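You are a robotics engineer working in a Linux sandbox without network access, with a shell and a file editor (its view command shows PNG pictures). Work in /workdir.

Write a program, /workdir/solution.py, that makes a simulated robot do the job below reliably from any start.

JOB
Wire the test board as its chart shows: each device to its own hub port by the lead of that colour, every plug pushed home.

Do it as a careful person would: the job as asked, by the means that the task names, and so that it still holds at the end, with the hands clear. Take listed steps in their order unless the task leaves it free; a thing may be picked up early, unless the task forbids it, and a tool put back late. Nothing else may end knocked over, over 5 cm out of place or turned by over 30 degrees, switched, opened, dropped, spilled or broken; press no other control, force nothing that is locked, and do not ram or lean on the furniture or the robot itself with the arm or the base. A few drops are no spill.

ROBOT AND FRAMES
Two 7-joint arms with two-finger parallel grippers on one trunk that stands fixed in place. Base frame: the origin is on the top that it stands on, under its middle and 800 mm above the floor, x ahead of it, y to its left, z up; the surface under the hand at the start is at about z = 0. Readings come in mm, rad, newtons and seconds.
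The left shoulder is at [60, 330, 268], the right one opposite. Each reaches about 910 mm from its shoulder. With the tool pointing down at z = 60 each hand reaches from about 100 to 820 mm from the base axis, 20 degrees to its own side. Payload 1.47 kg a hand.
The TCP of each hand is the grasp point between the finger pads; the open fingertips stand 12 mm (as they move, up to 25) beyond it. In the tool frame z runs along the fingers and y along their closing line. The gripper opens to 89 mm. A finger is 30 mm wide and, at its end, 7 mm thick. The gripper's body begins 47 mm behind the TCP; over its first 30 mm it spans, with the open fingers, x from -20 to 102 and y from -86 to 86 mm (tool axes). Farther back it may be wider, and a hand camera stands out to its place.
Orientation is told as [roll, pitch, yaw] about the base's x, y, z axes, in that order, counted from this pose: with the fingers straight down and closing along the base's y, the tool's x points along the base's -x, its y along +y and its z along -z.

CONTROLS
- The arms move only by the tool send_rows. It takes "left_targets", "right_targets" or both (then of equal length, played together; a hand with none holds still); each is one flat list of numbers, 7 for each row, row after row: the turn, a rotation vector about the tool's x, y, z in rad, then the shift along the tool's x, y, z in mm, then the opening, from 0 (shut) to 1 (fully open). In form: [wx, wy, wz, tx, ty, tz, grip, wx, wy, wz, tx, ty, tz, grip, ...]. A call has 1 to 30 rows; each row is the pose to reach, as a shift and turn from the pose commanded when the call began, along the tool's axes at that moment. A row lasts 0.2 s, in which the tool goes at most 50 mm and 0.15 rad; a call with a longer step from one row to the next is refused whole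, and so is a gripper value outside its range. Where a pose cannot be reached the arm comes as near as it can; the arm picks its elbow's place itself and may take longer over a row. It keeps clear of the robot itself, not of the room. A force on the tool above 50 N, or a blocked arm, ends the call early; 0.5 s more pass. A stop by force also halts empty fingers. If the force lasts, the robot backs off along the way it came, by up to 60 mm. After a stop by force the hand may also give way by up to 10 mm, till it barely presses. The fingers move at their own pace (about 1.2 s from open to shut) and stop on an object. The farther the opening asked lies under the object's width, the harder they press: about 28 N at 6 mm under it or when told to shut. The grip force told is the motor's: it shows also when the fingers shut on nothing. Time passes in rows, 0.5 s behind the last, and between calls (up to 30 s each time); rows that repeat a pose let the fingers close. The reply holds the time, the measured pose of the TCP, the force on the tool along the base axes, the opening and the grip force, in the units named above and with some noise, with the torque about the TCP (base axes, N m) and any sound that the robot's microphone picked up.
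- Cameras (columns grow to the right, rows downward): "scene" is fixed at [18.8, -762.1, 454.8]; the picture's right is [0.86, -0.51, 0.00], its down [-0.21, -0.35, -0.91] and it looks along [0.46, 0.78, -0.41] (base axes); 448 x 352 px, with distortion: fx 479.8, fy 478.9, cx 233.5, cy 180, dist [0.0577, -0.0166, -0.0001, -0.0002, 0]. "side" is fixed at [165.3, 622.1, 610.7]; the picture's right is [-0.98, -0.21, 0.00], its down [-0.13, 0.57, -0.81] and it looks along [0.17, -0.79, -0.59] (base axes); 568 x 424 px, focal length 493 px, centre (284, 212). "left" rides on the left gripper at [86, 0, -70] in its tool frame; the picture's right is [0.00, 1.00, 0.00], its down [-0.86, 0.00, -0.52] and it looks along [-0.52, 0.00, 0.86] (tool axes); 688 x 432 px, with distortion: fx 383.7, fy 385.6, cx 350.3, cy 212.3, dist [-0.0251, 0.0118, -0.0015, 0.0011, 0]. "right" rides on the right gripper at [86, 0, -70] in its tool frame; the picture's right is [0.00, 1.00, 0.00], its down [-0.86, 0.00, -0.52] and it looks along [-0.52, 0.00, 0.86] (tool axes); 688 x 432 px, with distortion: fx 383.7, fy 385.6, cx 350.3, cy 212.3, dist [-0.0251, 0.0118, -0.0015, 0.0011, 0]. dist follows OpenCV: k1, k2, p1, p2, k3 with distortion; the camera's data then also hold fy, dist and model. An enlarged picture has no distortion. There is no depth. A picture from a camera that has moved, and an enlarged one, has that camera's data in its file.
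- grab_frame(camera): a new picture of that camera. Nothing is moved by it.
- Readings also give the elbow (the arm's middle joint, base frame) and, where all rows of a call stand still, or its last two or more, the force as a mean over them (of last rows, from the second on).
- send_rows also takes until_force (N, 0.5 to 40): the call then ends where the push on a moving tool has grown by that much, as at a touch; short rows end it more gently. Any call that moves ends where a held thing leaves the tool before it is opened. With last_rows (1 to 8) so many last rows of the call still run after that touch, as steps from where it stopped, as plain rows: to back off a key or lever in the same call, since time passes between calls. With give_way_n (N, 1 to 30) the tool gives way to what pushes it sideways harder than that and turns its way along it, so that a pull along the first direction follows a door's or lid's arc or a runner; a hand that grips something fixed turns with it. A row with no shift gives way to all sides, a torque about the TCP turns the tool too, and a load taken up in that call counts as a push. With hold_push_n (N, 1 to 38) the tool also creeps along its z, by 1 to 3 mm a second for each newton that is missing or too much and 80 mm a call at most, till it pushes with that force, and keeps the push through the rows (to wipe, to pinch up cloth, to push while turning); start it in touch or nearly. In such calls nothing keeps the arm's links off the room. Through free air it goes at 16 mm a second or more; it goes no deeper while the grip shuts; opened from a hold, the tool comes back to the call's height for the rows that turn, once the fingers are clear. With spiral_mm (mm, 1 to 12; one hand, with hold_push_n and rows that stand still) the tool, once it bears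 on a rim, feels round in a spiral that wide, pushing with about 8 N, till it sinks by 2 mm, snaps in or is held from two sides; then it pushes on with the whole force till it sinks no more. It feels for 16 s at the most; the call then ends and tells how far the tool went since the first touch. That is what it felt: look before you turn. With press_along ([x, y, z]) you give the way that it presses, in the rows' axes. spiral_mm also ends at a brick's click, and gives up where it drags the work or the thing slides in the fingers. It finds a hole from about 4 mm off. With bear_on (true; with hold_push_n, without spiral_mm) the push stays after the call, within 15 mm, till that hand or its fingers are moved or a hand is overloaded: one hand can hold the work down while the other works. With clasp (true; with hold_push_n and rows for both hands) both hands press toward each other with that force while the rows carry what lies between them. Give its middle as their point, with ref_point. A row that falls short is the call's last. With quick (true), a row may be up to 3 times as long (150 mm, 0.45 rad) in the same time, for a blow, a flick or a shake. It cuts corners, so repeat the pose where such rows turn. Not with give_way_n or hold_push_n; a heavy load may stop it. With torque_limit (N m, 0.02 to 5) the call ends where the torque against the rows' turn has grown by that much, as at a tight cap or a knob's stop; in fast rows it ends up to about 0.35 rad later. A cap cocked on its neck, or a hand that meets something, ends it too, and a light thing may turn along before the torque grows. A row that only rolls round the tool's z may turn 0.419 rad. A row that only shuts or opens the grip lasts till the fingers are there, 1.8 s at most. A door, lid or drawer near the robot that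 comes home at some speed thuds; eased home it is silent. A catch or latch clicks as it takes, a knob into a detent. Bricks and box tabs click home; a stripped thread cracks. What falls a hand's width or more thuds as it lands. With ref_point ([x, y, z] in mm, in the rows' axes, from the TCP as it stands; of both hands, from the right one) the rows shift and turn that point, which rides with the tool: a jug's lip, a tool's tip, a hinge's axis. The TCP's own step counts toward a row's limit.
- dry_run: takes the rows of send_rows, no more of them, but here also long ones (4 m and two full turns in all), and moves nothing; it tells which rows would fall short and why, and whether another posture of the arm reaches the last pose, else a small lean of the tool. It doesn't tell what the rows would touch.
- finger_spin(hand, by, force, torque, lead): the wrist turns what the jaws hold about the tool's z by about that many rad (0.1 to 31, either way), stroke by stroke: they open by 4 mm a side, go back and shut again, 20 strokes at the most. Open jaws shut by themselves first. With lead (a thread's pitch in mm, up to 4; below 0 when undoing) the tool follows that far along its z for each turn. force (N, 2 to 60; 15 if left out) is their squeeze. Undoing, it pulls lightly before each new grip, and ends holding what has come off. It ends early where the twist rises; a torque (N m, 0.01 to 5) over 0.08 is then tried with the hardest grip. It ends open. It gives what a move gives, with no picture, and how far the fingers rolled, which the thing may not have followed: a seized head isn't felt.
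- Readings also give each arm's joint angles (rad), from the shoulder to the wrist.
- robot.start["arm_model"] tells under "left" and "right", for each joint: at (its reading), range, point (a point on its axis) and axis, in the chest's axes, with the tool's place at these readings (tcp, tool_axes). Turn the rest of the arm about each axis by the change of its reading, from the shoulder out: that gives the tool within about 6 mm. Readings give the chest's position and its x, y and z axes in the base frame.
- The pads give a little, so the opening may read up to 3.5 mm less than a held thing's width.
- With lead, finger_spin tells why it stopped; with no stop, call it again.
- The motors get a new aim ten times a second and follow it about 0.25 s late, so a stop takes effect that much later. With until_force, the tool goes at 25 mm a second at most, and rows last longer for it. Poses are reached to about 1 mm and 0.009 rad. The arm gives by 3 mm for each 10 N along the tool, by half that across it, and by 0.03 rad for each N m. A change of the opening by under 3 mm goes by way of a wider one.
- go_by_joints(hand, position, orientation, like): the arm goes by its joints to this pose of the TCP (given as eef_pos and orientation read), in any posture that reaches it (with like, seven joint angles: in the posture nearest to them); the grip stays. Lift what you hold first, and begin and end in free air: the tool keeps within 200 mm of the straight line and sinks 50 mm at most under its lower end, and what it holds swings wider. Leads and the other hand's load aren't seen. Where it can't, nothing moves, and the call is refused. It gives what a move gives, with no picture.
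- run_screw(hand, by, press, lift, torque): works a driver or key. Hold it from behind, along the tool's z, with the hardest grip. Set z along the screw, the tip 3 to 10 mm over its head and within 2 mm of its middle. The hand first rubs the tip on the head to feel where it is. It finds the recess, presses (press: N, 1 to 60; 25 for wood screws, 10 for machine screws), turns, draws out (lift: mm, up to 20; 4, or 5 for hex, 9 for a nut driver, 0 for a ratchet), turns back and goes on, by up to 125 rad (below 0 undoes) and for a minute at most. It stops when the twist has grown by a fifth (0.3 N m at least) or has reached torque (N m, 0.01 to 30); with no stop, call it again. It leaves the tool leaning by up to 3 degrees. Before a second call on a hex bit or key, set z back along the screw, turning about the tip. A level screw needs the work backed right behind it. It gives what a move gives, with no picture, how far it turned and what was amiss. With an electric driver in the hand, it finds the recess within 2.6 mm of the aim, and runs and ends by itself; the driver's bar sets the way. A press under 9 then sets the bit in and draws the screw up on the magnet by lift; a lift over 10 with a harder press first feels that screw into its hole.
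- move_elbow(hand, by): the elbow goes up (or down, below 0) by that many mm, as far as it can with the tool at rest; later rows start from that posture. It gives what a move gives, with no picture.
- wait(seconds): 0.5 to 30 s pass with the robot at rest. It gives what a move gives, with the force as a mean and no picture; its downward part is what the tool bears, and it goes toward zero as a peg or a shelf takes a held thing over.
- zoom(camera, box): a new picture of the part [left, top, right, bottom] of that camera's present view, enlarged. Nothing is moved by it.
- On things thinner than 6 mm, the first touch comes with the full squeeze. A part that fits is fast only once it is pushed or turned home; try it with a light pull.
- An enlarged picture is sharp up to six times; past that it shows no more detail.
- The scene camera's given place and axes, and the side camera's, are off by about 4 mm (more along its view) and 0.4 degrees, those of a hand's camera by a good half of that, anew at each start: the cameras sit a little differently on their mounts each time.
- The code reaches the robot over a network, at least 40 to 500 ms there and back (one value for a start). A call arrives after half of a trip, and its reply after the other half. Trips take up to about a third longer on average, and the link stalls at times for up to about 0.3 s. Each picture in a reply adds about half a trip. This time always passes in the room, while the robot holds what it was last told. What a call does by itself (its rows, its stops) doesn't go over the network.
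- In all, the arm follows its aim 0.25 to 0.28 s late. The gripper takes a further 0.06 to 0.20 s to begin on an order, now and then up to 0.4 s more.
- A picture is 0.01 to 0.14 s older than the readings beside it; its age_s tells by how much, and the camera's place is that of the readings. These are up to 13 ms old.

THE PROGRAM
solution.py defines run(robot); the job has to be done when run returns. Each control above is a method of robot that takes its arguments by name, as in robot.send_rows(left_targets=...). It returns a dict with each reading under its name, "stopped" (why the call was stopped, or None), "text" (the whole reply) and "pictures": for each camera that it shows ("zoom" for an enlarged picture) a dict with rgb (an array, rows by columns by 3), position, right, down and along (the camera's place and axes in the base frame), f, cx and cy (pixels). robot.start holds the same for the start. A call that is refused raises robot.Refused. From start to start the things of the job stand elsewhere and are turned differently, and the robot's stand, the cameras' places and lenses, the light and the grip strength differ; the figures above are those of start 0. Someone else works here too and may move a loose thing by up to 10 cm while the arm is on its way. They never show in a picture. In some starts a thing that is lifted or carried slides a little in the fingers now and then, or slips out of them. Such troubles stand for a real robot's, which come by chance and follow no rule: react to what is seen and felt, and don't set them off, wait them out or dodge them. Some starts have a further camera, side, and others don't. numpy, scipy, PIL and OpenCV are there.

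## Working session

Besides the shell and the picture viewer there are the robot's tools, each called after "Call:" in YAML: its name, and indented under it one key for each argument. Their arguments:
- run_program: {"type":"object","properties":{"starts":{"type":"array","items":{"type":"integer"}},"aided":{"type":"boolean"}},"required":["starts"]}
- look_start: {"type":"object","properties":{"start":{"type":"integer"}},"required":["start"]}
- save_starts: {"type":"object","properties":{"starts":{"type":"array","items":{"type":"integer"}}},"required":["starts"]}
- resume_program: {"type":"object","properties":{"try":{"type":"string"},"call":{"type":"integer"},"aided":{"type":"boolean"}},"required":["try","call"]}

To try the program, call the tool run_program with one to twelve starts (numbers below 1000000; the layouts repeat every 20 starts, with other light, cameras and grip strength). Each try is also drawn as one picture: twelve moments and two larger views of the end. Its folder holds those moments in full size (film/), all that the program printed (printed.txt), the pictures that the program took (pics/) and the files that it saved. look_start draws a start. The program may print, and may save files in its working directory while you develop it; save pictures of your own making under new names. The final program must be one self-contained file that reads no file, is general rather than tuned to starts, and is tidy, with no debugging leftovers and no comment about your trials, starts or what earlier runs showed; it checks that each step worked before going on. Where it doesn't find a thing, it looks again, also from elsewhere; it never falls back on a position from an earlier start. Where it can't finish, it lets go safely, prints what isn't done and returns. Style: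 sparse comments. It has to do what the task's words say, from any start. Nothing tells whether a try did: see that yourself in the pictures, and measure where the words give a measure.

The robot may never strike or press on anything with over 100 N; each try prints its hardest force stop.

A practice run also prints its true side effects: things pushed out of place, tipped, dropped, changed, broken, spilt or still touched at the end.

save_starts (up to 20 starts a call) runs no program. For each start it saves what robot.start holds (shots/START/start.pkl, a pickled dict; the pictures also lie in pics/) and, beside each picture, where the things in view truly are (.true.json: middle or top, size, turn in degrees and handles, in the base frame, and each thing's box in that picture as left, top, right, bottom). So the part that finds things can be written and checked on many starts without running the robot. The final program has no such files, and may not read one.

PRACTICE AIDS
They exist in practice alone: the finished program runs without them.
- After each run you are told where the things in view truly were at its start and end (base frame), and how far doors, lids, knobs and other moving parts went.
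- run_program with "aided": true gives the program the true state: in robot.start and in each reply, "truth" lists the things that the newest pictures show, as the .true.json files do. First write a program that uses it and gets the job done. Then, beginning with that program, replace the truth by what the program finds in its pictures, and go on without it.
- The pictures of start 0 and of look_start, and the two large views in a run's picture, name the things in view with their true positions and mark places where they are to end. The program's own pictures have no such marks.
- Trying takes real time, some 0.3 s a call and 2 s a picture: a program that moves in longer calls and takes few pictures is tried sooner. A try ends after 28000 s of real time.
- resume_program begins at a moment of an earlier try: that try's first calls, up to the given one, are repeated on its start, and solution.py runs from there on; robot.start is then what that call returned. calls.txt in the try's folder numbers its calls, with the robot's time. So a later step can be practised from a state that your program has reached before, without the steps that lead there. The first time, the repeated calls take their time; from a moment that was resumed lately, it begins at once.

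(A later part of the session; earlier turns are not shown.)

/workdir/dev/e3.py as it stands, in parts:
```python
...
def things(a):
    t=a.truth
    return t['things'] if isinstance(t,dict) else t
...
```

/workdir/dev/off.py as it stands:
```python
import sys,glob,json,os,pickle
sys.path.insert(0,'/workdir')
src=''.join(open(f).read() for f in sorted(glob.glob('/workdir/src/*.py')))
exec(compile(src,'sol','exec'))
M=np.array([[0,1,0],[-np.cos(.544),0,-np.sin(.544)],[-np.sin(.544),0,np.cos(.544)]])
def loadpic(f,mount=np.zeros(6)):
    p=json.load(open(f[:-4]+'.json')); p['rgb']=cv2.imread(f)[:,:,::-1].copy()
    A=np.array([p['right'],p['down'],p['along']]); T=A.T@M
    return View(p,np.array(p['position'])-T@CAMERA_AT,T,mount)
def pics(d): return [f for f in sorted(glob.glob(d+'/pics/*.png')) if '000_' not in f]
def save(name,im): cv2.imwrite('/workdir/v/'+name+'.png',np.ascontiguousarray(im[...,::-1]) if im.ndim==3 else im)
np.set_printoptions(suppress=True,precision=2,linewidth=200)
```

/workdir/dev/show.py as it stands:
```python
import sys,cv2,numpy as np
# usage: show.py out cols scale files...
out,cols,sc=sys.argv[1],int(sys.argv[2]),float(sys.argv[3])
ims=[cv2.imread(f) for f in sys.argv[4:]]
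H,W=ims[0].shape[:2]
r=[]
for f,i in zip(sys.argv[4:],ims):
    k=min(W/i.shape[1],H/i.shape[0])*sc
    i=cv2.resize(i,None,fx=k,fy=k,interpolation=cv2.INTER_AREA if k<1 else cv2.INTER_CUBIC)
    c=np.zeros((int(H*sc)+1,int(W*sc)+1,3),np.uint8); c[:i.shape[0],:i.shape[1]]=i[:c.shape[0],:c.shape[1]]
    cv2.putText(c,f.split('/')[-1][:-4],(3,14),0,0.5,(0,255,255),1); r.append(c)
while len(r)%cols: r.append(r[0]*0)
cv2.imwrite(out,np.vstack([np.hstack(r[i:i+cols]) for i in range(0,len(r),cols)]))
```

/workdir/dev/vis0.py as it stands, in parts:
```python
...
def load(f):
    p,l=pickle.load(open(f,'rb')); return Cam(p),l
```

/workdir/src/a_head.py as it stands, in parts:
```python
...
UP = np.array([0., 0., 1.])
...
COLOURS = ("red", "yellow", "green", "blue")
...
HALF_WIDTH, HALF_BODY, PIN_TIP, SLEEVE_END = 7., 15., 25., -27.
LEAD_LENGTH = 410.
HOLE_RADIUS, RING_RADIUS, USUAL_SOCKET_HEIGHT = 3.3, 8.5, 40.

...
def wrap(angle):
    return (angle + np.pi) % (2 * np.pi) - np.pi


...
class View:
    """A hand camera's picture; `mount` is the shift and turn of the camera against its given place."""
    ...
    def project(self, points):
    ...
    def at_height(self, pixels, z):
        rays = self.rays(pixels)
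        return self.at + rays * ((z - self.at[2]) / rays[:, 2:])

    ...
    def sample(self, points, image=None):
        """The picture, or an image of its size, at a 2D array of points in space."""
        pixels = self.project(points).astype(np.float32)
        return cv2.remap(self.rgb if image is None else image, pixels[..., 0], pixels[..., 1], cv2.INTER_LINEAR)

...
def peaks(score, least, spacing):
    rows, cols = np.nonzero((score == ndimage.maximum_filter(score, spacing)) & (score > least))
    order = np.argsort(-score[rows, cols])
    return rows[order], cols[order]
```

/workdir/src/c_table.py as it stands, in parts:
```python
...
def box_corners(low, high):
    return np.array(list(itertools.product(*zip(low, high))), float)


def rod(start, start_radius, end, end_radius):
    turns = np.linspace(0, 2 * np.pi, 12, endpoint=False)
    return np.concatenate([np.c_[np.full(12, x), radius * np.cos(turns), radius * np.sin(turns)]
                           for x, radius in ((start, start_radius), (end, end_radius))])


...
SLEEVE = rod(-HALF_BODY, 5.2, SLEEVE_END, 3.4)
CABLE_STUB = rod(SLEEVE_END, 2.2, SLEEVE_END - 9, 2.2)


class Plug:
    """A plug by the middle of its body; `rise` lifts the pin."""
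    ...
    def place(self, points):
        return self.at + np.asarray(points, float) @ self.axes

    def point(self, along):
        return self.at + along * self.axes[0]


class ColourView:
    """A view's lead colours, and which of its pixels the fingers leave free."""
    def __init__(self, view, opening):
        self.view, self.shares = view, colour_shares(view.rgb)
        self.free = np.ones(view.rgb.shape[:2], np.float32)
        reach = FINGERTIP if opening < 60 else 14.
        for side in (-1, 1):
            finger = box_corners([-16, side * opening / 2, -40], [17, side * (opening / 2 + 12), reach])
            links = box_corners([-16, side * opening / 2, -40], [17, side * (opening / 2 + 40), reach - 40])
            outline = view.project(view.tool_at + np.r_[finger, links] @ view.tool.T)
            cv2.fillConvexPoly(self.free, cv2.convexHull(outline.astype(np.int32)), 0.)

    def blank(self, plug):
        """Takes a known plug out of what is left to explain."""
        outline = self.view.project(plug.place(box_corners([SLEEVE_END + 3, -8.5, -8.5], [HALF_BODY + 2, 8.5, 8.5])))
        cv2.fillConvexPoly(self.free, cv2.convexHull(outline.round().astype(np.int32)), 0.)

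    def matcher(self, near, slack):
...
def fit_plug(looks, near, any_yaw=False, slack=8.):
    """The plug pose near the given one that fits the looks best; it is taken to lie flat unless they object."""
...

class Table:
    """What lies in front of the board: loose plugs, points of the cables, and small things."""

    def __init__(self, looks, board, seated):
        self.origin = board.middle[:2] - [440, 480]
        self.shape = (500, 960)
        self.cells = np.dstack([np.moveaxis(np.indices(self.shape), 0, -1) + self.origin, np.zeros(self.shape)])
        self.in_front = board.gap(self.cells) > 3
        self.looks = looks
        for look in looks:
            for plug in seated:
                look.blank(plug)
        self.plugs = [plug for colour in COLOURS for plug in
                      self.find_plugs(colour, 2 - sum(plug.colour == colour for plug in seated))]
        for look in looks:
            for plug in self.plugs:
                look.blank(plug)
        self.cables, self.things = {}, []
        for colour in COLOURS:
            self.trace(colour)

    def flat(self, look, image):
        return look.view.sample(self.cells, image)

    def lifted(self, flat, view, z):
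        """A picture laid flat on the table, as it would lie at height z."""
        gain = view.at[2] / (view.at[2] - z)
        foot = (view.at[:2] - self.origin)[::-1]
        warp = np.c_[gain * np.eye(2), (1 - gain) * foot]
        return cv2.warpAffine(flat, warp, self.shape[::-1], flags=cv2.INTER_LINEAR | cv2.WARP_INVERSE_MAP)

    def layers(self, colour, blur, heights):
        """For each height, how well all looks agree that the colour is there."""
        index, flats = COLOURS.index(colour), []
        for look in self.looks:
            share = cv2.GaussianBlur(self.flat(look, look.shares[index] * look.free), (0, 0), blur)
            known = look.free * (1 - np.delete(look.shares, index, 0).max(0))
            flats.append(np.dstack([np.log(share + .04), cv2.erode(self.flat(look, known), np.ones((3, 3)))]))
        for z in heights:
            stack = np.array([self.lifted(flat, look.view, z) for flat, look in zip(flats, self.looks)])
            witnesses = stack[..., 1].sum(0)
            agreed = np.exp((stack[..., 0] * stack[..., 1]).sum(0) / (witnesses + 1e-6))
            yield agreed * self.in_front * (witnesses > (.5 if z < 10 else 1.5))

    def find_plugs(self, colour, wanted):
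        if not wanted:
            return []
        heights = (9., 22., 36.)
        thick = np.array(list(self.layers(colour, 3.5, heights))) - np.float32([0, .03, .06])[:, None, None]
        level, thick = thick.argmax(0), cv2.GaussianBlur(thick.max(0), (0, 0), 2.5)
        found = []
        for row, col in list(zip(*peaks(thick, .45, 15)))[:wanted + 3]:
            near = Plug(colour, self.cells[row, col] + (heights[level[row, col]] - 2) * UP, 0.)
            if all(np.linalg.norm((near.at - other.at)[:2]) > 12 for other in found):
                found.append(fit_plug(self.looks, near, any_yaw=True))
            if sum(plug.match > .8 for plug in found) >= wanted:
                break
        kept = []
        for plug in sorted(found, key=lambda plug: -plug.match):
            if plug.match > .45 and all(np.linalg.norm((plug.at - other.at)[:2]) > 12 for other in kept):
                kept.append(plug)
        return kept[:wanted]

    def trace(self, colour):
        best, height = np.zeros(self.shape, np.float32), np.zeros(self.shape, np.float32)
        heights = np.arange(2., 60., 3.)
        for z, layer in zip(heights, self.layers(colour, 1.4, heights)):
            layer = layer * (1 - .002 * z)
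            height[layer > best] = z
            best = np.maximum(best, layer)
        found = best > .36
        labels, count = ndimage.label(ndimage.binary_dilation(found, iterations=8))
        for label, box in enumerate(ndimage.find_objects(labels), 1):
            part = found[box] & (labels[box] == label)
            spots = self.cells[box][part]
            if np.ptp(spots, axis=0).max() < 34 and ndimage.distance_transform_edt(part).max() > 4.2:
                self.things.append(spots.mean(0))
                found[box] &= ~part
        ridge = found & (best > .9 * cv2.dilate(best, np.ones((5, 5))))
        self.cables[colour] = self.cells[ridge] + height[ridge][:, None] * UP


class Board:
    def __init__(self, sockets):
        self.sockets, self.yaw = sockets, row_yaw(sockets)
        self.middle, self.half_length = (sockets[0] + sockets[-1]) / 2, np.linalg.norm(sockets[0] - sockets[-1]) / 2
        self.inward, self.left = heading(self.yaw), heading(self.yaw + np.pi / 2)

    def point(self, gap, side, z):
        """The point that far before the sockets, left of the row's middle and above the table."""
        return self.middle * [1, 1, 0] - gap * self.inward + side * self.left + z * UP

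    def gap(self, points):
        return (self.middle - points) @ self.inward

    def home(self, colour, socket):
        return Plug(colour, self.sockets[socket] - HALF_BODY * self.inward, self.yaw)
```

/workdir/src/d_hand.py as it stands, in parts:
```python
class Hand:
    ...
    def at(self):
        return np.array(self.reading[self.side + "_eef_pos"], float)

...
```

Call:
run_program:
  starts: [0,2,4,6,12,13,14,16,18,19]
  aided: true

```text
start 0: the program ran to its end; ended at 53 s after 33 calls; force stops 0; side effects: none; picture: runs/006_start0/film.png
truly, at the start (base frame, mm): green lead middle [210.0, 193.0, 3.0]; green plug middle [338.0, 163.0, 7.0], turned -118.0 degrees; green plug middle [308.0, 106.0, 7.0], turned -118.0 degrees; red lead middle [212.0, -13.0, 5.0]; red plug middle [334.0, 17.0, 7.0], turned -95.0 degrees; red plug middle [342.0, -48.0, 7.0], turned -90.0 degrees; blue lead middle [238.0, -72.0, 3.0]; blue plug middle [365.0, -91.0, 7.0], turned -117.0 degrees; blue plug middle [342.0, -155.0, 7.0], turned -111.0 degrees; yellow lead middle [266.0, -226.0, 3.0]; yellow plug middle [396.0, -213.0, 7.0], turned -98.0 degrees; yellow plug middle [387.0, -277.0, 7.0], turned -98.0 degrees; blue chip capsule middle [162.0, 215.0, 6.0], turned 180.0 degrees
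truly, at the end (base frame, mm): green lead middle [210.0, 193.0, 3.0]; green plug middle [338.0, 163.0, 7.0], turned -118.0 degrees; green plug middle [308.0, 106.0, 7.0], turned -118.0 degrees; red lead middle [212.0, -13.0, 5.0]; red plug middle [334.0, 17.0, 7.0], turned -95.0 degrees; red plug middle [342.0, -48.0, 7.0], turned -90.0 degrees; blue lead middle [238.0, -72.0, 3.0]; blue plug middle [365.0, -91.0, 7.0], turned -117.0 degrees; blue plug middle [342.0, -155.0, 7.0], turned -111.0 degrees; yellow lead middle [266.0, -226.0, 3.0]; yellow plug middle [396.0, -213.0, 7.0], turned -98.0 degrees; yellow plug middle [387.0, -277.0, 7.0], turned -98.0 degrees; carrier leaflet middle [449.0, 520.0, 133.0], turned -90.0 degrees
{'red': (2, 6), 'yellow': (3, 0), 'green': (4, 1), 'blue': (5, 7)}
[454.39 -59.83  40.51] -0.0015939210483850003 [ 165.19   80.08   -2.9   -40.88  -78.89 -116.86 -199.79 -284.63] [-2.08 -2.81  2.72] [-0.92 -6.23  2.06]
[ 299.5 -300.   199.8] 26.0
[ 299.5 -300.   199.8] 0.0
[ 300.4 -299.7  200.2] 0.0

start 2: the program ran to its end; ended at 36 s after 26 calls; force stops 0; side effects: none; picture: runs/006_start2/film.png
truly, at the start (base frame, mm): green lead middle [236.0, 179.0, 3.0]; green plug middle [362.0, 143.0, 7.0], turned -120.0 degrees; green plug middle [330.0, 88.0, 7.0], turned -120.0 degrees; red lead middle [215.0, 0.0, 3.0]; red plug middle [345.0, 18.0, 7.0], turned -96.0 degrees; red plug middle [338.0, -45.0, 7.0], turned -96.0 degrees; blue lead middle [279.0, -129.0, 3.0]; blue plug middle [404.0, -95.0, 7.0], turned -89.0 degrees; blue plug middle [406.0, -159.0, 7.0], turned -89.0 degrees; yellow lead middle [194.0, -312.0, 3.0]; yellow plug middle [294.0, -228.0, 7.0], turned -64.0 degrees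; yellow plug middle [322.0, -286.0, 7.0], turned -64.0 degrees; blue chip capsule middle [162.0, 215.0, 6.0], turned -180.0 degrees
truly, at the end (base frame, mm): green lead middle [236.0, 179.0, 3.0]; green plug middle [362.0, 143.0, 7.0], turned -120.0 degrees; green plug middle [330.0, 88.0, 7.0], turned -120.0 degrees; red lead middle [215.0, 0.0, 3.0]; red plug middle [345.0, 18.0, 7.0], turned -96.0 degrees; red plug middle [338.0, -45.0, 7.0], turned -96.0 degrees; blue lead middle [279.0, -129.0, 3.0]; blue plug middle [404.0, -95.0, 7.0], turned -89.0 degrees; blue plug middle [406.0, -159.0, 7.0], turned -89.0 degrees; yellow lead middle [194.0, -312.0, 3.0]; yellow plug middle [294.0, -228.0, 7.0], turned -64.0 degrees; yellow plug middle [322.0, -286.0, 7.0], turned -64.0 degrees; carrier leaflet middle [449.0, 520.0, 133.0], turned -90.0 degrees; red funnel insert middle [230.0, 445.0, 14.0], turned 180.0 degrees; numbered carrier body middle [168.0, 442.0, 15.0], turned -160.0 degrees; ribbed carrier foot middle [197.0, 510.0, 9.0], turned 180.0 degrees
{'red': (2, 6), 'yellow': (3, 0), 'green': (4, 1), 'blue': (5, 7)}
[454.53 -59.36  39.77] -0.001914623687993116 [ 166.08   80.69   -2.35  -40.37  -78.43 -116.45 -199.49 -284.55] [ 3.14 -0.27 -6.87] [ 0.46 -0.53  0.87]

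start 4: the program ran to its end; ended at 39 s after 26 calls; force stops 0; side effects: none; picture: runs/006_start4/film.png
truly, at the start (base frame, mm): green lead middle [214.0, 157.0, 3.0]; green plug middle [344.0, 148.0, 7.0], turned -108.0 degrees; green plug middle [324.0, 88.0, 7.0], turned -108.0 degrees; red lead middle [212.0, -9.0, 3.0]; red plug middle [332.0, 41.0, 7.0], turned -82.0 degrees; red plug middle [342.0, -22.0, 7.0], turned -82.0 degrees; blue lead middle [290.0, -170.0, 3.0]; blue plug middle [388.0, -84.0, 7.0], turned -63.0 degrees; blue plug middle [417.0, -141.0, 7.0], turned -63.0 degrees; yellow lead middle [204.0, -228.0, 4.0]; yellow plug middle [333.0, -229.0, 7.0], turned -105.0 degrees; yellow plug middle [319.0, -293.0, 7.0], turned -105.0 degrees; blue chip capsule middle [162.0, 215.0, 6.0], turned 180.0 degrees; brass ballast ring middle [172.0, 265.0, 6.0], turned 180.0 degrees
truly, at the end (base frame, mm): green lead middle [214.0, 157.0, 3.0]; green plug middle [344.0, 148.0, 7.0], turned -108.0 degrees; green plug middle [324.0, 88.0, 7.0], turned -108.0 degrees; red lead middle [212.0, -9.0, 3.0]; red plug middle [332.0, 41.0, 7.0], turned -82.0 degrees; red plug middle [342.0, -22.0, 7.0], turned -82.0 degrees; blue lead middle [290.0, -170.0, 3.0]; blue plug middle [388.0, -84.0, 7.0], turned -63.0 degrees; blue plug middle [417.0, -141.0, 7.0], turned -63.0 degrees; yellow lead middle [204.0, -228.0, 4.0]; yellow plug middle [333.0, -229.0, 7.0], turned -105.0 degrees; yellow plug middle [319.0, -293.0, 7.0], turned -105.0 degrees; carrier leaflet middle [449.0, 520.0, 133.0], turned -90.0 degrees; red funnel insert middle [230.0, 445.0, 14.0], turned 180.0 degrees; numbered carrier body middle [168.0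, 442.0, 15.0], turned -160.0 degrees; ribbed carrier foot middle [197.0, 510.0, 9.0], turned 180.0 degrees
{'red': (2, 6), 'yellow': (3, 0), 'green': (4, 1), 'blue': (5, 7)}
[454.39 -60.02  40.41] -0.0001304993589548415 [ 164.97   79.88   -3.02  -41.    -78.98 -116.99 -200.03 -284.93] [-1.05  0.26 -0.74] [-1.16 -1.73 -2.24]

start 6: the program ran to its end; ended at 36 s after 26 calls; force stops 0; side effects: none; picture: runs/006_start6/film.png
truly, at the start (base frame, mm): green lead middle [225.0, 190.0, 3.0]; green plug middle [355.0, 186.0, 7.0], turned -106.0 degrees; green plug middle [337.0, 124.0, 7.0], turned -106.0 degrees; red lead middle [248.0, -23.0, 3.0]; red plug middle [374.0, 10.0, 7.0], turned -89.0 degrees; red plug middle [375.0, -54.0, 7.0], turned -89.0 degrees; blue lead middle [258.0, -134.0, 3.0]; blue plug middle [387.0, -113.0, 7.0], turned -95.0 degrees; blue plug middle [381.0, -177.0, 7.0], turned -95.0 degrees; yellow lead middle [215.0, -254.0, 3.0]; yellow plug middle [341.0, -221.0, 7.0], turned -89.0 degrees; yellow plug middle [342.0, -285.0, 7.0], turned -89.0 degrees; blue chip capsule middle [162.0, 215.0, 6.0], turned 180.0 degrees
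truly, at the end (base frame, mm): green lead middle [225.0, 190.0, 3.0]; green plug middle [355.0, 186.0, 7.0], turned -106.0 degrees; green plug middle [337.0, 124.0, 7.0], turned -106.0 degrees; red lead middle [248.0, -23.0, 3.0]; red plug middle [374.0, 10.0, 7.0], turned -89.0 degrees; red plug middle [375.0, -54.0, 7.0], turned -89.0 degrees; blue lead middle [258.0, -134.0, 3.0]; blue plug middle [387.0, -113.0, 7.0], turned -95.0 degrees; blue plug middle [381.0, -177.0, 7.0], turned -95.0 degrees; yellow lead middle [215.0, -254.0, 3.0]; yellow plug middle [341.0, -221.0, 7.0], turned -89.0 degrees; yellow plug middle [342.0, -285.0, 7.0], turned -89.0 degrees; carrier leaflet middle [449.0, 520.0, 133.0], turned -90.0 degrees
{'red': (2, 6), 'yellow': (3, 0), 'green': (4, 1), 'blue': (5, 7)}
[455.12 -60.56  40.51] -0.0006849459885999646 [ 164.39   79.47   -3.56  -41.58  -79.57 -117.56 -200.53 -285.53] [-0.88 -0.69  0.35] [-4.35  2.13 -4.87]

start 12: the program ran to its end; ended at 35 s after 26 calls; force stops 0; side effects: none; picture: runs/006_start12/film.png
truly, at the start (base frame, mm): green lead middle [166.0, 98.0, 4.0]; green plug middle [289.0, 144.0, 7.0], turned -84.0 degrees; green plug middle [296.0, 80.0, 7.0], turned -84.0 degrees; red lead middle [282.0, 81.0, 3.0]; red plug middle [404.0, 129.0, 7.0], turned -83.0 degrees; red plug middle [412.0, 65.0, 7.0], turned -83.0 degrees; blue lead middle [239.0, -139.0, 4.0]; blue plug middle [366.0, -93.0, 7.0], turned -84.0 degrees; blue plug middle [364.0, -162.0, 7.0], turned -83.0 degrees; yellow lead middle [246.0, -217.0, 3.0]; yellow plug middle [377.0, -221.0, 7.0], turned -100.0 degrees; yellow plug middle [359.0, -281.0, 7.0], turned -107.0 degrees; blue chip capsule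 middle [162.0, 215.0, 6.0], turned 180.0 degrees; brass ballast ring middle [172.0, 265.0, 6.0], turned 180.0 degrees
truly, at the end (base frame, mm): green lead middle [166.0, 98.0, 4.0]; green plug middle [289.0, 144.0, 7.0], turned -84.0 degrees; green plug middle [296.0, 80.0, 7.0], turned -84.0 degrees; red lead middle [282.0, 81.0, 3.0]; red plug middle [404.0, 129.0, 7.0], turned -83.0 degrees; red plug middle [412.0, 65.0, 7.0], turned -83.0 degrees; blue lead middle [239.0, -139.0, 4.0]; blue plug middle [366.0, -93.0, 7.0], turned -84.0 degrees; blue plug middle [364.0, -162.0, 7.0], turned -83.0 degrees; yellow lead middle [246.0, -217.0, 3.0]; yellow plug middle [377.0, -221.0, 7.0], turned -100.0 degrees; yellow plug middle [359.0, -281.0, 7.0], turned -107.0 degrees; carrier leaflet middle [449.0, 520.0, 133.0], turned -90.0 degrees; red funnel insert middle [230.0, 445.0, 14.0], turned 180.0 degrees; numbered carrier body middle [168.0, 442.0, 15.0], turned -160.0 degrees; ribbed carrier foot middle [197.0, 510.0, 9.0], turned 180.0 degrees
{'red': (2, 6), 'yellow': (3, 0), 'green': (4, 1), 'blue': (5, 7)}
[453.78 -59.7   40.77] -0.0015378911727043198 [ 165.37   80.29   -2.76  -40.77  -78.74 -116.77 -199.74 -284.45] [-0.65  3.4  -0.7 ] [ 4.83  0.39 -3.26]

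start 13: the program ran to its end; ended at 35 s after 26 calls; force stops 0; side effects: none; picture: runs/006_start13/film.png
truly, at the start (base frame, mm): green lead middle [163.0, 73.0, 3.0]; green plug middle [280.0, 132.0, 7.0], turned -77.0 degrees; green plug middle [294.0, 69.0, 7.0], turned -77.0 degrees; red lead middle [297.0, 97.0, 6.0]; red plug middle [426.0, 87.0, 7.0], turned -109.0 degrees; red plug middle [405.0, 26.0, 7.0], turned -109.0 degrees; blue lead middle [204.0, -109.0, 4.0]; blue plug middle [345.0, -67.0, 7.0], turned -81.0 degrees; blue plug middle [311.0, -133.0, 7.0], turned -73.0 degrees; yellow lead middle [238.0, -194.0, 4.0]; yellow plug middle [351.0, -200.0, 7.0], turned -118.0 degrees; yellow plug middle [363.0, -267.0, 7.0], turned -112.0 degrees; blue chip capsule middle [162.0, 265.0, 6.0], turned 180.0 degrees; brass ballast ring middle [172.0, 315.0, 6.0], turned 180.0 degrees
truly, at the end (base frame, mm): green lead middle [163.0, 73.0, 3.0]; green plug middle [280.0, 132.0, 7.0], turned -77.0 degrees; green plug middle [294.0, 69.0, 7.0], turned -77.0 degrees; red lead middle [297.0, 97.0, 6.0]; red plug middle [426.0, 87.0, 7.0], turned -109.0 degrees; red plug middle [405.0, 26.0, 7.0], turned -109.0 degrees; blue lead middle [204.0, -109.0, 4.0]; blue plug middle [345.0, -67.0, 7.0], turned -81.0 degrees; blue plug middle [311.0, -133.0, 7.0], turned -73.0 degrees; yellow lead middle [238.0, -194.0, 4.0]; yellow plug middle [351.0, -200.0, 7.0], turned -118.0 degrees; yellow plug middle [363.0, -267.0, 7.0], turned -112.0 degrees; blue chip capsule middle [162.0, 265.0, 6.0], turned 180.0 degrees; carrier leaflet middle [449.0, 570.0, 133.0], turned -90.0 degrees; brass ballast ring middle [172.0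, 315.0, 6.0], turned 180.0 degrees; red funnel insert middle [230.0, 495.0, 14.0], turned 180.0 degrees
{'red': (2, 6), 'yellow': (3, 0), 'green': (4, 1), 'blue': (5, 7)}
[455.05  -9.94  40.36] 0.0004180381985078846 [ 214.97  130.14   47.15    9.12  -28.89  -66.91 -150.   -235.07] [ 2.3  -1.55 -1.36] [ 3.69 -1.21  3.38]

start 14: the program ran to its end; ended at 47 s after 27 calls; force stops 0; side effects: none; picture: runs/006_start14/film.png
truly, at the start (base frame, mm): green lead middle [169.0, -29.0, 3.0]; green plug middle [288.0, 25.0, 7.0], turned -80.0 degrees; green plug middle [299.0, -38.0, 7.0], turned -80.0 degrees; red lead middle [269.0, -93.0, 3.0]; red plug middle [404.0, -88.0, 7.0], turned -115.0 degrees; red plug middle [377.0, -146.0, 7.0], turned -115.0 degrees; blue lead middle [197.0, -257.0, 4.0]; blue plug middle [309.0, -200.0, 7.0], turned -80.0 degrees; blue plug middle [335.0, -273.0, 7.0], turned -83.0 degrees; yellow lead middle [210.0, -301.0, 4.0]; yellow plug middle [335.0, -340.0, 7.0], turned -123.0 degrees; yellow plug middle [301.0, -394.0, 7.0], turned -119.0 degrees; blue chip capsule middle [162.0, 115.0, 6.0], turned -180.0 degrees
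truly, at the end (base frame, mm): green lead middle [169.0, -29.0, 3.0]; green plug middle [288.0, 25.0, 7.0], turned -80.0 degrees; green plug middle [299.0, -38.0, 7.0], turned -80.0 degrees; red lead middle [269.0, -93.0, 3.0]; red plug middle [404.0, -88.0, 7.0], turned -115.0 degrees; red plug middle [377.0, -146.0, 7.0], turned -115.0 degrees; blue lead middle [197.0, -257.0, 4.0]; blue plug middle [309.0, -200.0, 7.0], turned -80.0 degrees; blue plug middle [335.0, -273.0, 7.0], turned -83.0 degrees; yellow lead middle [210.0, -301.0, 4.0]; yellow plug middle [335.0, -340.0, 7.0], turned -123.0 degrees; yellow plug middle [301.0, -394.0, 7.0], turned -119.0 degrees; carrier leaflet middle [449.0, 420.0, 133.0], turned -90.0 degrees; blue chip capsule middle [162.0, 115.0, 6.0], turned -180.0 degrees; brass ballast ring middle [172.0, 165.0, 6.0], turned 180.0 degrees; red funnel insert middle [230.0, 345.0, 14.0], turned 180.0 degrees
{'red': (2, 6), 'yellow': (3, 0), 'green': (4, 1), 'blue': (5, 7)}
[ 455.79 -160.39   40.26] -0.00019417862018883603 [  65.05  -20.12 -103.28 -141.38 -179.45 -217.52 -300.62 -385.77] [-1.21 -0.7   0.02] [-0.91  5.06 -1.07]

start 16: the program ran to its end; ended at 50 s after 27 calls; force stops 0; side effects: none; picture: runs/006_start16/film.png
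truly, at the start (base frame, mm): green lead middle [153.0, 46.0, 4.0]; green plug middle [277.0, 87.0, 7.0], turned -86.0 degrees; green plug middle [282.0, 22.0, 7.0], turned -86.0 degrees; red lead middle [284.0, 88.0, 3.0]; red plug middle [414.0, 74.0, 7.0], turned -110.0 degrees; red plug middle [392.0, 14.0, 7.0], turned -110.0 degrees; blue lead middle [225.0, -97.0, 3.0]; blue plug middle [355.0, -111.0, 7.0], turned -111.0 degrees; blue plug middle [332.0, -171.0, 7.0], turned -111.0 degrees; yellow lead middle [174.0, -302.0, 3.0]; yellow plug middle [300.0, -268.0, 7.0], turned -89.0 degrees; yellow plug middle [301.0, -332.0, 7.0], turned -89.0 degrees
truly, at the end (base frame, mm): green lead middle [153.0, 46.0, 4.0]; green plug middle [277.0, 87.0, 7.0], turned -86.0 degrees; green plug middle [282.0, 22.0, 7.0], turned -86.0 degrees; red lead middle [284.0, 88.0, 3.0]; red plug middle [414.0, 74.0, 7.0], turned -110.0 degrees; red plug middle [392.0, 14.0, 7.0], turned -110.0 degrees; blue lead middle [225.0, -97.0, 3.0]; blue plug middle [355.0, -111.0, 7.0], turned -111.0 degrees; blue plug middle [332.0, -171.0, 7.0], turned -111.0 degrees; yellow lead middle [174.0, -302.0, 3.0]; yellow plug middle [300.0, -268.0, 7.0], turned -89.0 degrees; yellow plug middle [301.0, -332.0, 7.0], turned -89.0 degrees; carrier leaflet middle [449.0, 470.0, 133.0], turned -90.0 degrees
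{'red': (2, 6), 'yellow': (3, 0), 'green': (4, 1), 'blue': (5, 7)}
[ 455.34 -110.89   40.3 ] 0.00018808783943938923 [ 114.15   29.19  -53.86  -91.88 -129.9  -167.89 -250.86 -336.06] [ 1.17  0.42 -2.84] [-0.17 -2.89  0.09]

start 18: the program ran to its end; ended at 38 s after 26 calls; force stops 0; side effects: none; picture: runs/006_start18/film.png
truly, at the start (base frame, mm): green lead middle [203.0, 159.0, 3.0]; green plug middle [334.0, 137.0, 7.0], turned -117.0 degrees; green plug middle [305.0, 80.0, 7.0], turned -117.0 degrees; red lead middle [272.0, 27.0, 3.0]; red plug middle [401.0, 12.0, 7.0], turned -111.0 degrees; red plug middle [379.0, -48.0, 7.0], turned -111.0 degrees; blue lead middle [268.0, -174.0, 4.0]; blue plug middle [381.0, -118.0, 7.0], turned -75.0 degrees; blue plug middle [398.0, -180.0, 7.0], turned -75.0 degrees; yellow lead middle [186.0, -175.0, 3.0]; yellow plug middle [315.0, -192.0, 7.0], turned -112.0 degrees; yellow plug middle [292.0, -252.0, 7.0], turned -112.0 degrees; blue chip capsule middle [162.0, 215.0, 6.0], turned 180.0 degrees; brass ballast ring middle [172.0, 265.0, 6.0], turned 180.0 degrees
truly, at the end (base frame, mm): green lead middle [203.0, 159.0, 3.0]; green plug middle [334.0, 137.0, 7.0], turned -117.0 degrees; green plug middle [305.0, 80.0, 7.0], turned -117.0 degrees; red lead middle [272.0, 27.0, 3.0]; red plug middle [401.0, 12.0, 7.0], turned -111.0 degrees; red plug middle [379.0, -48.0, 7.0], turned -111.0 degrees; blue lead middle [268.0, -174.0, 4.0]; blue plug middle [381.0, -118.0, 7.0], turned -75.0 degrees; blue plug middle [398.0, -180.0, 7.0], turned -75.0 degrees; yellow lead middle [186.0, -175.0, 3.0]; yellow plug middle [315.0, -192.0, 7.0], turned -112.0 degrees;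 yellow plug middle [292.0, -252.0, 7.0], turned -112.0 degrees; carrier leaflet middle [449.0, 520.0, 133.0], turned -90.0 degrees; blue chip capsule middle [162.0, 215.0, 6.0], turned 180.0 degrees; red funnel insert middle [230.0, 445.0, 14.0], turned 180.0 degrees; brass ballast ring middle [172.0, 265.0, 6.0], turned 180.0 degrees
{'red': (2, 6), 'yellow': (3, 0), 'green': (4, 1), 'blue': (5, 7)}
[454.4  -60.62  40.9 ] 0.00030557721989569575 [ 164.23   79.45   -3.59  -41.61  -79.63 -117.63 -200.62 -285.59] [0.03 1.76 0.56] [ 0.76 -4.03 -5.57]

start 19: the program ran to its end; ended at 44 s after 26 calls; force stops 0; side effects: none; picture: runs/006_start19/film.png
truly, at the start (base frame, mm): green lead middle [185.0, 246.0, 3.0]; green plug middle [312.0, 213.0, 7.0], turned -119.0 degrees; green plug middle [281.0, 157.0, 7.0], turned -119.0 degrees; red lead middle [272.0, 55.0, 3.0]; red plug middle [383.0, 124.0, 7.0], turned -72.0 degrees; red plug middle [402.0, 64.0, 7.0], turned -72.0 degrees; blue lead middle [236.0, -43.0, 3.0]; blue plug middle [359.0, 0.0, 7.0], turned -85.0 degrees; blue plug middle [365.0, -64.0, 7.0], turned -85.0 degrees; yellow lead middle [213.0, -171.0, 3.0]; yellow plug middle [343.0, -174.0, 7.0], turned -105.0 degrees; yellow plug middle [326.0, -235.0, 7.0], turned -105.0 degrees; blue chip capsule middle [162.0, 265.0, 6.0], turned 180.0 degrees
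truly, at the end (base frame, mm): green lead middle [185.0, 246.0, 3.0]; green plug middle [312.0, 213.0, 7.0], turned -119.0 degrees; green plug middle [281.0, 157.0, 7.0], turned -119.0 degrees; red lead middle [272.0, 55.0, 3.0]; red plug middle [383.0, 124.0, 7.0], turned -72.0 degrees; red plug middle [402.0, 64.0, 7.0], turned -72.0 degrees; blue lead middle [236.0, -43.0, 3.0]; blue plug middle [359.0, 0.0, 7.0], turned -85.0 degrees; blue plug middle [365.0, -64.0, 7.0], turned -85.0 degrees; yellow lead middle [213.0, -171.0, 3.0]; yellow plug middle [343.0, -174.0, 7.0], turned -105.0 degrees; yellow plug middle [326.0, -235.0, 7.0], turned -105.0 degrees; carrier leaflet middle [449.0, 570.0, 133.0], turned -90.0 degrees; blue chip capsule middle [162.0, 265.0, 6.0], turned 180.0 degrees; brass ballast ring middle [172.0, 315.0, 6.0], turned 180.0 degrees; red funnel insert middle [230.0, 495.0, 14.0], turned 180.0 degrees
{'red': (2, 6), 'yellow': (3, 0), 'green': (4, 1), 'blue': (5, 7)}
[455.54  -9.26  40.87] -0.0010720406447332306 [ 215.85  130.7    47.74    9.72  -28.28  -66.29 -149.33 -234.23] [-0.6  -0.28 -1.81] [ 1.35 -2.02 -5.18]
```

```bash
cd /workdir; ls runs/006_start0/pics | grep png | tr '\n' ' '; python3 dev/show.py v/a.png 3 0.8 $(ls runs/006_start0/pics/*zoom.png) $(ls runs/006_start0/pics/*right.png | tail -3); cat $(ls runs/006_start0/pics/*zoom.json | head -1); grep -h "^board" -A9 runs/006_start2/log.txt | tail -3; grep "mv" runs/006_start14/log.txt | cut -c1-200 | tail -12
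```

```text
000_left.png 000_right.png 000_scene.png 000_side.png 005_right.png 007_right.png 010_right.png 012_right.png 015_right.png 017_right.png 020_right.png 022_right.png 025_right.png 027_right.png 030_right.png 032_right.png 036_zoom.png 038_zoom.png 041_zoom.png {"position": [18.8, -762.1, 454.8], "right": [0.8605, -0.5095, 0.0], "down": [-0.2099, -0.3544, -0.9112], "along": [0.4643, 0.7841, -0.4119], "f": 1533.6, "cx": 209.5, "cy": 207.8, "age_s": 0.046} [ 454.13 -284.55   40.18]] [ 3.14 -0.27 -6.87  0.   -0.    0.  ] [4 7 8 8 7 8 7 5] 0.16436849922541427
   mv 28.1 r [309.4 -59.  385.3] rpy [ 0.   -0.82 -0.  ] err [-0.6  2.7  0.3] [2. 1. 1.] F [ 0.8  0.3 -0.2] w 89.0  ["right joints allow a turn about the tool's z of: [6.109, -1.571]"]
   pic 9 None [ 1.51 -0.68 -0.16  2.4  -0.93  1.35 -1.58] cpu 4.8
   mv 14.5 r [278.9 -80.  279.9] rpy [ 0.   -0.21  0.01] err [-1.4  0.3  1.7] [-3.  4. -7.] F [ 0.9  0.1 -0.3] w 88.8  ["right joints allow a turn about the tool's z of: [6.109, -1.92]"]
   mv 17.9 r [362.9 -20.  249.4] rpy [ 0.    0.13 -0.12] err [-1.2  1.6  0.8] [ 0. -2. -1.] F [-0.4 -0.5 -0.8] w 88.8  ["right joints allow a turn about the tool's z of: [5.236, -0.698]"]
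   mv 20.1 r [390.6  -1.1 198.7] rpy [-0.01 -0.2   0.  ] err [-0.7  0.3  0.6] [5. 3. 1.] F [0.5 0.9 0.3] w 88.8  ["right joints allow a turn about the tool's z of: [5.236, -0.873]"]
   mv 22.7 r [359.8 -57.3 173.4] rpy [ 0.   -0.54 -0.65] err [ 0.2 -1.8 -2.2] [-4. -3. -0.] F [-0.9  0.5  0.3] w 88.8  ["right joints allow a turn about the tool's z of: [4.189, -1.92]"]
   mv 25.4 r [ 353.3 -161.1  176.3] rpy [ 0.   -0.65  0.  ] err [ 0.1 -0.5 -0.4] [-0.  1. -1.] F [-0.2  0.   0.4] w 88.8  ["right joints allow a turn about the tool's z of: [5.585, -1.571]"]
   mv 27.9 r [ 366.3 -235.4  169.6] rpy [ 0.01 -0.5   0.53] err [ 0.3 -0.6 -0.8] [-2.  1.  5.] F [-0.6 -0.2 -0.8] w 88.8  ["right joints allow a turn about the tool's z of: [6.283, -0.349]"]
   mv 30.6 r [ 390.4 -302.9  199. ] rpy [ 0.   -0.2  -0.12] err [-0.8  0.2  0.1] [-2.  4.  1.] F [ 0.  -0.5  0. ] w 88.8  ["right joints allow a turn about the tool's z of: [6.283, -1.047]"]
   mv 32.7 r [ 367.5 -261.1  248.2] rpy [-0.    0.14  0.01] err [-1.   0.2  0.2] [ 3. -2. -4.] F [ 0.  -0.2  0.3] w 88.8  ["right joints allow a turn about the tool's z of: [6.109, -1.571]"]
   mv 38.5 r [ 310.7 -160.3  385.3] rpy [ 0.   -0.82 -0.  ] err [ 1.4 -0.4 -0.6] [ 0. -1.  2.] F [ 0.2 -0.7  1. ] w 88.8  ["right joints allow a turn about the tool's z of: [6.283, -1.396]"]
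   mv 42.5 r [ 280.8 -330.3  370. ] rpy [ 0.    0.27 -0.01] err [ 0.4  0.7 -0.7] [-4.  2.  6.] F [-0.1  0.   0.1] w 88.8  ["right joints allow a turn about the tool's z of: [6.283, -2.094]"]
   mv 44.6 r [ 220.9 -160.3  370. ] rpy [-0.01  0.15  0.  ] err [-1.7  0.3 -0.2] [ 5.  3. -0.] F [-0.2 -0.2 -0.6] w 88.8  ["right joints allow a turn about the tool's z of: [6.283, -2.269]"]
   mv 46.9 r [280.9   9.7 370. ] rpy [0.   0.27 0.01] err [-1.3  1.3  2.4] [ 2. -3. -7.] F [-0.9 -1.8  0.6] w 88.8  ["right joints allow a turn about the tool's z of: [5.236, -0.873]"]
```

View /workdir/v/a.png

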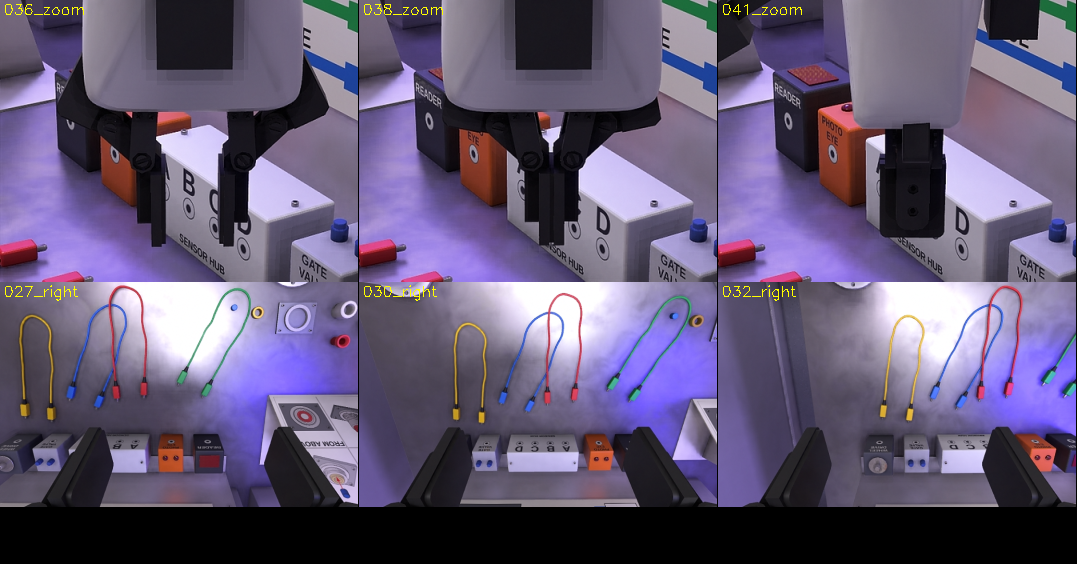

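```bash
cd /workdir && python3 - <<'EOF'
s=open('src/c_table.py').read()
a=s.index('class Table:'); b=s.index('class Board:')
s=s[:a]+'''class Table:
    """What lies in front of the board: loose plugs, points of the cables, and small things."""

    def __init__(self, looks, board, seated):
        self.looks, self.board = looks, board
        for look in looks:
            look.blank(board.faces())
            for plug in seated:
                look.blank(plug.place(PLUG_BOX))
        self.plugs = [plug for colour in COLOURS for plug in
                      self.find_plugs(colour, 2 - sum(plug.colour == colour for plug in seated))]
        for look in looks:
            for plug in self.plugs:
                look.blank(plug.place(PLUG_BOX))
        self.cables, self.things = {}, []
        for colour in COLOURS:
            self.trace(colour)

    def evidence(self, colour, blur):
        """For each look, an image of the colour's share and of where that can be told."""
        index, images = COLOURS.index(colour), []
        for look in self.looks:
            known = cv2.erode(look.free * (1 - np.delete(look.shares, index, 0).max(0)), np.ones((2, 2)))
            images.append(np.dstack([cv2.GaussianBlur(look.shares[index] * look.free, (0, 0), blur), known]))
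        return images

    def agreement(self, points, images):
        """How well the looks agree that the colour is at these points, and how many can tell."""
        shares, known = np.moveaxis([look.view.sample(points, image) for look, image in zip(self.looks, images)], -1, 0)
        witnesses = known.sum(0)
        return np.exp((np.log(shares + .04) * known).sum(0) / (witnesses + 1e-6)), witnesses

    def find_plugs(self, colour, wanted):
        if not wanted:
            return []
        gaps, sides = np.mgrid[6:400:2., -480:480:2.]
        cells = self.board.point(gaps[..., None], sides[..., None], 0.)
        images, heights, layers = self.evidence(colour, 3.), (9., 22., 36.), []
        for z in heights:
            agreed, witnesses = self.agreement(cells + z * UP, images)
            layers.append(agreed * (witnesses > (.5 if z < 10 else 1.5)) - .002 * (z - heights[0]))
        level, thick = np.argmax(layers, 0), cv2.GaussianBlur(np.max(layers, 0), (0, 0), 1.2)
        found = []
        for row, col in list(zip(*peaks(thick, .42, 7)))[:wanted + 4]:
            near = Plug(colour, cells[row, col] + (heights[level[row, col]] - 2) * UP, 0.)
            if all(np.linalg.norm((near.at - other.at)[:2]) > 12 for other in found):
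                found.append(fit_plug(self.looks, near, any_yaw=True))
            if sum(plug.match > .7 for plug in found) >= wanted:
                break
        kept = []
        for plug in sorted(found, key=lambda plug: -plug.match):
            if plug.match > .4 and all(np.linalg.norm((plug.at - other.at)[:2]) > 12 for other in kept):
                kept.append(plug)
        return kept[:wanted]

    def trace(self, colour):
        """Finds the height of each middle pixel of a cable by the other looks."""
        images, heights, found = self.evidence(colour, .8), np.arange(2., 80., 2.), [np.zeros((0, 3))]
        for look, image in zip(self.looks, images):
            share, view = image[..., 0], look.view
            labels, _ = ndimage.label(ndimage.binary_dilation(share > .3, iterations=2))
            for label, box in enumerate(ndimage.find_objects(labels), 1):
                part = (labels[box] == label) & (share[box] > .3)
                if max(part.shape) < 30 and ndimage.distance_transform_edt(part).max() > 3.5:
                    middle = np.argwhere(part).mean(0) + [box[0].start, box[1].start]
                    self.things.append(view.at_height(middle[::-1], 6.)[0])
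                    share[box][labels[box] == label] = 0
            rows, cols = np.nonzero((share > .3) & (share > .93 * cv2.dilate(share, np.ones((3, 3)))))
            if not len(rows):
                continue
            rays = view.rays(np.c_[cols, rows])
            points = view.at + rays[:, None] * ((heights - view.at[2]) / rays[:, 2:])[..., None]
            agreed, witnesses = self.agreement(points, images)
            score = agreed / share[rows, cols, None] * (witnesses > 1.5)
            near_best = score > .88 * score.max(1, keepdims=True)
            level = near_best.argmax(1)
            level += np.argmax(np.take_along_axis(score, np.minimum(level[:, None] + np.arange(3), len(heights) - 1), 1), 1)
            chosen = np.arange(len(rows)), np.minimum(level, len(heights) - 1)
            found.append(points[chosen][score[chosen] > .7])
        points = np.concatenate(found)
        self.cables[colour] = points[cKDTree(points).query_ball_point(points, 4., return_length=True) >= 7]


'''+s[b:]
s=s.replace('''    def blank(self, plug):
        """Takes a known plug out of what is left to explain."""
        outline = self.view.project(plug.place(box_corners([SLEEVE_END + 3, -8.5, -8.5], [HALF_BODY + 2, 8.5, 8.5])))
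        cv2.fillConvexPoly(self.free, cv2.convexHull(outline.round().astype(np.int32)), 0.)
''','''    def blank(self, corners):
        """Takes a known body out of what is left to explain."""
        cv2.fillConvexPoly(self.free, cv2.convexHull(self.view.project(corners).round().astype(np.int32)), 0.)
''')
s=s.replace('''            finger = box_corners([-16, side * opening / 2, -40], [17, side * (opening / 2 + 12), reach])
            links = box_corners([-16, side * opening / 2, -40], [17, side * (opening / 2 + 40), reach - 40])
            outline = view.project(view.tool_at + np.r_[finger, links] @ view.tool.T)
            cv2.fillConvexPoly(self.free, cv2.convexHull(outline.astype(np.int32)), 0.)
''','''            finger = box_corners([-16, side * opening / 2, -40], [17, side * (opening / 2 + 10), reach])
            links = box_corners([-16, side * opening / 2, -40], [17, side * (opening / 2 + 32), reach - 50])
            self.blank(view.tool_at + np.r_[finger, links] @ view.tool.T)
''')
s=s.replace('''CABLE_STUB = rod(SLEEVE_END, 2.2, SLEEVE_END - 9, 2.2)
''','''CABLE_STUB = rod(SLEEVE_END, 2.2, SLEEVE_END - 9, 2.2)
PLUG_BOX = box_corners([-HALF_BODY - 3, -8.5, -8.5], [HALF_BODY + 2, 8.5, 8.5])
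''')
s=s.replace('''    def gap(self''','''    def faces(self):
        """Corners of the room that the devices take up."""
        corners = box_corners([0, -self.half_length - 45, 0], [-90, self.half_length + 45, DEVICE_HEIGHT])
        return self.point(*corners.T[..., None])

    def gap(self''')
open('src/c_table.py','w').write(s)
s=open('src/a_head.py').read()
s=s.replace('HOLE_RADIUS, RING_RADIUS, USUAL_SOCKET_HEIGHT = 3.3, 8.5, 40.','HOLE_RADIUS, RING_RADIUS, USUAL_SOCKET_HEIGHT, DEVICE_HEIGHT = 3.3, 8.5, 40., 90.')
open('src/a_head.py','w').write(s)
EOF
cat > dev/draw.py <<'EOF'
def draw_table(T,k=1,extra=()):
    org=T.board.middle[:2]-[400,400]
    cells=np.dstack([np.moveaxis(np.indices((440*k,800*k)),0,-1)/k+org,np.zeros((440*k,800*k))])
    im=T.looks[min(1,len(T.looks)-1)].view.sample(cells)//2
    C={'red':(255,0,0),'green':(0,255,0),'blue':(0,160,255),'yellow':(255,255,0)}
    px=lambda P: tuple(int(round(v*k)) for v in (P[:2]-org)[::-1])
    for c,P in T.cables.items():
        for p in P[np.argsort(P[:,2])]:
            w=min(1,max(0,p[2]-4)/25); cv2.circle(im,px(p),k//2,tuple(np.array(C[c])*(1-w)+255*w),-1)
    for p in list(T.plugs)+list(extra):
        cv2.polylines(im,[np.array([px(q) for q in p.place([[-15,-7,0],[15,-7,0],[25,0,0],[15,7,0],[-15,7,0]])])],True,C[p.colour])
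        if p.match: cv2.putText(im,'%.2f z%.0f'%(p.match,p.at[2]),px(p.point(35)),0,.35,(255,255,255))
    for t in T.things: cv2.circle(im,px(t),12*k,(255,0,255))
    return im
EOF
cat >> dev/off.py <<'EOF'
def DEBUG(*a): pass
def runviews(d):
    out=[]
    for n,f in enumerate(pics(d),1):
        if not os.path.exists(d+'/pic%03d.pkl'%n): break
        m=pickle.load(open(d+'/pic%03d.pkl'%n,'rb')); out.append((f,m))
    return out
def mkview(f,m):
    p=json.load(open(f[:-4]+'.json')); p['rgb']=cv2.imread(f)[:,:,::-1].copy()
    return View(p,m['at'],m['axes'],m['mount'])
def plugerr(p,truth):
    ts=[t for t in truth if t['name']==p.colour+' plug']
    if not ts: return '%s ?'%p.colour[0]
    t=min(ts,key=lambda t:np.linalg.norm(p.at-t['centre']))
    return '%s %.2f %s %.0f'%(p.colour[0],p.match,np.round(p.point(-1)-t['centre']).astype(int),np.degrees(wrap(p.yaw-np.radians(t['yaw']+90))))
EOF
cat > dev/t4.py <<'EOF'
exec(open('dev/off.py').read()); exec(open('dev/draw.py').read())
import time
ims=[]
for d in sorted(glob.glob('runs/006_*')):
    S,m=pickle.load(open(d+'/cal.pkl','rb')); R=runviews(d)[-3:]
    t=time.time(); T=Table([ColourView(mkview(*r),89) for r in R],Board(S),[]); print(d,'%.1f'%(time.time()-t),np.array(T.things)[:,:2].round().tolist())
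    tr=sum((r[1]['truth'] for r in R),[])
    print('  ',' | '.join(plugerr(p,tr) for p in T.plugs)); ims.append(draw_table(T))
save('a',np.vstack([np.hstack(ims[k:k+2]) for k in(0,4,6)]))
EOF
python3 dev/t4.py
```

```text
runs/006_start0 7.3 [[440.0, 541.0], [171.0, 266.0], [162.0, 216.0], [162.0, 216.0]]
   r 0.90 [0 0 2] 0 | r 0.89 [0 0 1] 0 | y 0.89 [-1  0  2] -0 | y 0.89 [-1  0  1] -0 | g 0.82 [0 1 1] 1 | g 0.78 [-1  0  1] 1 | b 0.92 [-1  0  2] -0 | b 0.90 [-1  0  2] 1
runs/006_start12 6.5 [[441.0, 546.0], [171.0, 267.0], [171.0, 266.0], [161.0, 216.0], [162.0, 217.0]]
   r 0.91 [-1  0  2] 1 | r 0.89 [-1  0  1] 1 | y 0.91 [-2  1  2] -1 | y 0.88 [-2  0  1] 1 | g 0.76 [-2  0  1] 0 | g 0.74 [-1  0  0] 1 | b 0.86 [-1  1  1] -0 | b 0.85 [-2  0  2] 0
runs/006_start13 8.0 [[441.0, 594.0], [172.0, 317.0], [172.0, 316.0], [162.0, 267.0], [162.0, 266.0]]
   r 0.91 [-1  0  2] 1 | r 0.89 [0 0 1] 1 | y 0.88 [0 0 1] -0 | y 0.85 [0 0 0] 1 | g 0.71 [-1  0  0] -0 | g 0.70 [0 0 0] 1 | b 0.92 [0 0 1] -1 | b 0.88 [-1  0  1] -0
runs/006_start14 6.8 [[442.0, 445.0], [659.0, -16.0], [172.0, 166.0], [172.0, 166.0], [162.0, 117.0], [162.0, 115.0]]
   r 0.92 [1 0 2] 1 | r 0.92 [1 0 1] 1 | y 0.89 [ 0 -1  0] 0 | y 0.87 [ 0 -1  1] 0 | g 0.76 [ 1 -1  0] -0 | g 0.72 [ 0 -1  0] -0 | b 0.93 [ 1 -1  1] 0 | b 0.92 [0 0 1] -0
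runs/006_start16 6.7 [[442.0, 494.0], [200.0, 94.0], [172.0, 215.0], [162.0, 165.0], [162.0, 166.0]]
   r 1.00 [1 0 0] 0 | r 0.96 [1 0 1] -0 | y 0.98 [ 1 -1  0] -0 | y 0.96 [ 1 -1  0] -0 | g 0.77 [0 0 0] 0 | g 0.74 [ 1 -1  0] -1 | b 0.83 [ 0 -1  1] 1 | b 0.80 [ 1 -1  1] 0Traceback (most recent call last):
  File "/workdir/dev/t4.py", line 8, in <module>
    print('  ',' | '.join(plugerr(p,tr) for p in T.plugs)); ims.append(draw_table(T))
                                                                       ~~~~~~~~~~^^^
  File "<string>", line 9, in draw_table
cv2.error: OpenCV(4.12.0) :-1: error: (-5:Bad argument) in function 'circle'
> Overload resolution failed:
>  - Scalar value for argument 'color' is not numeric
>  - Scalar value for argument 'color' is not numeric
```

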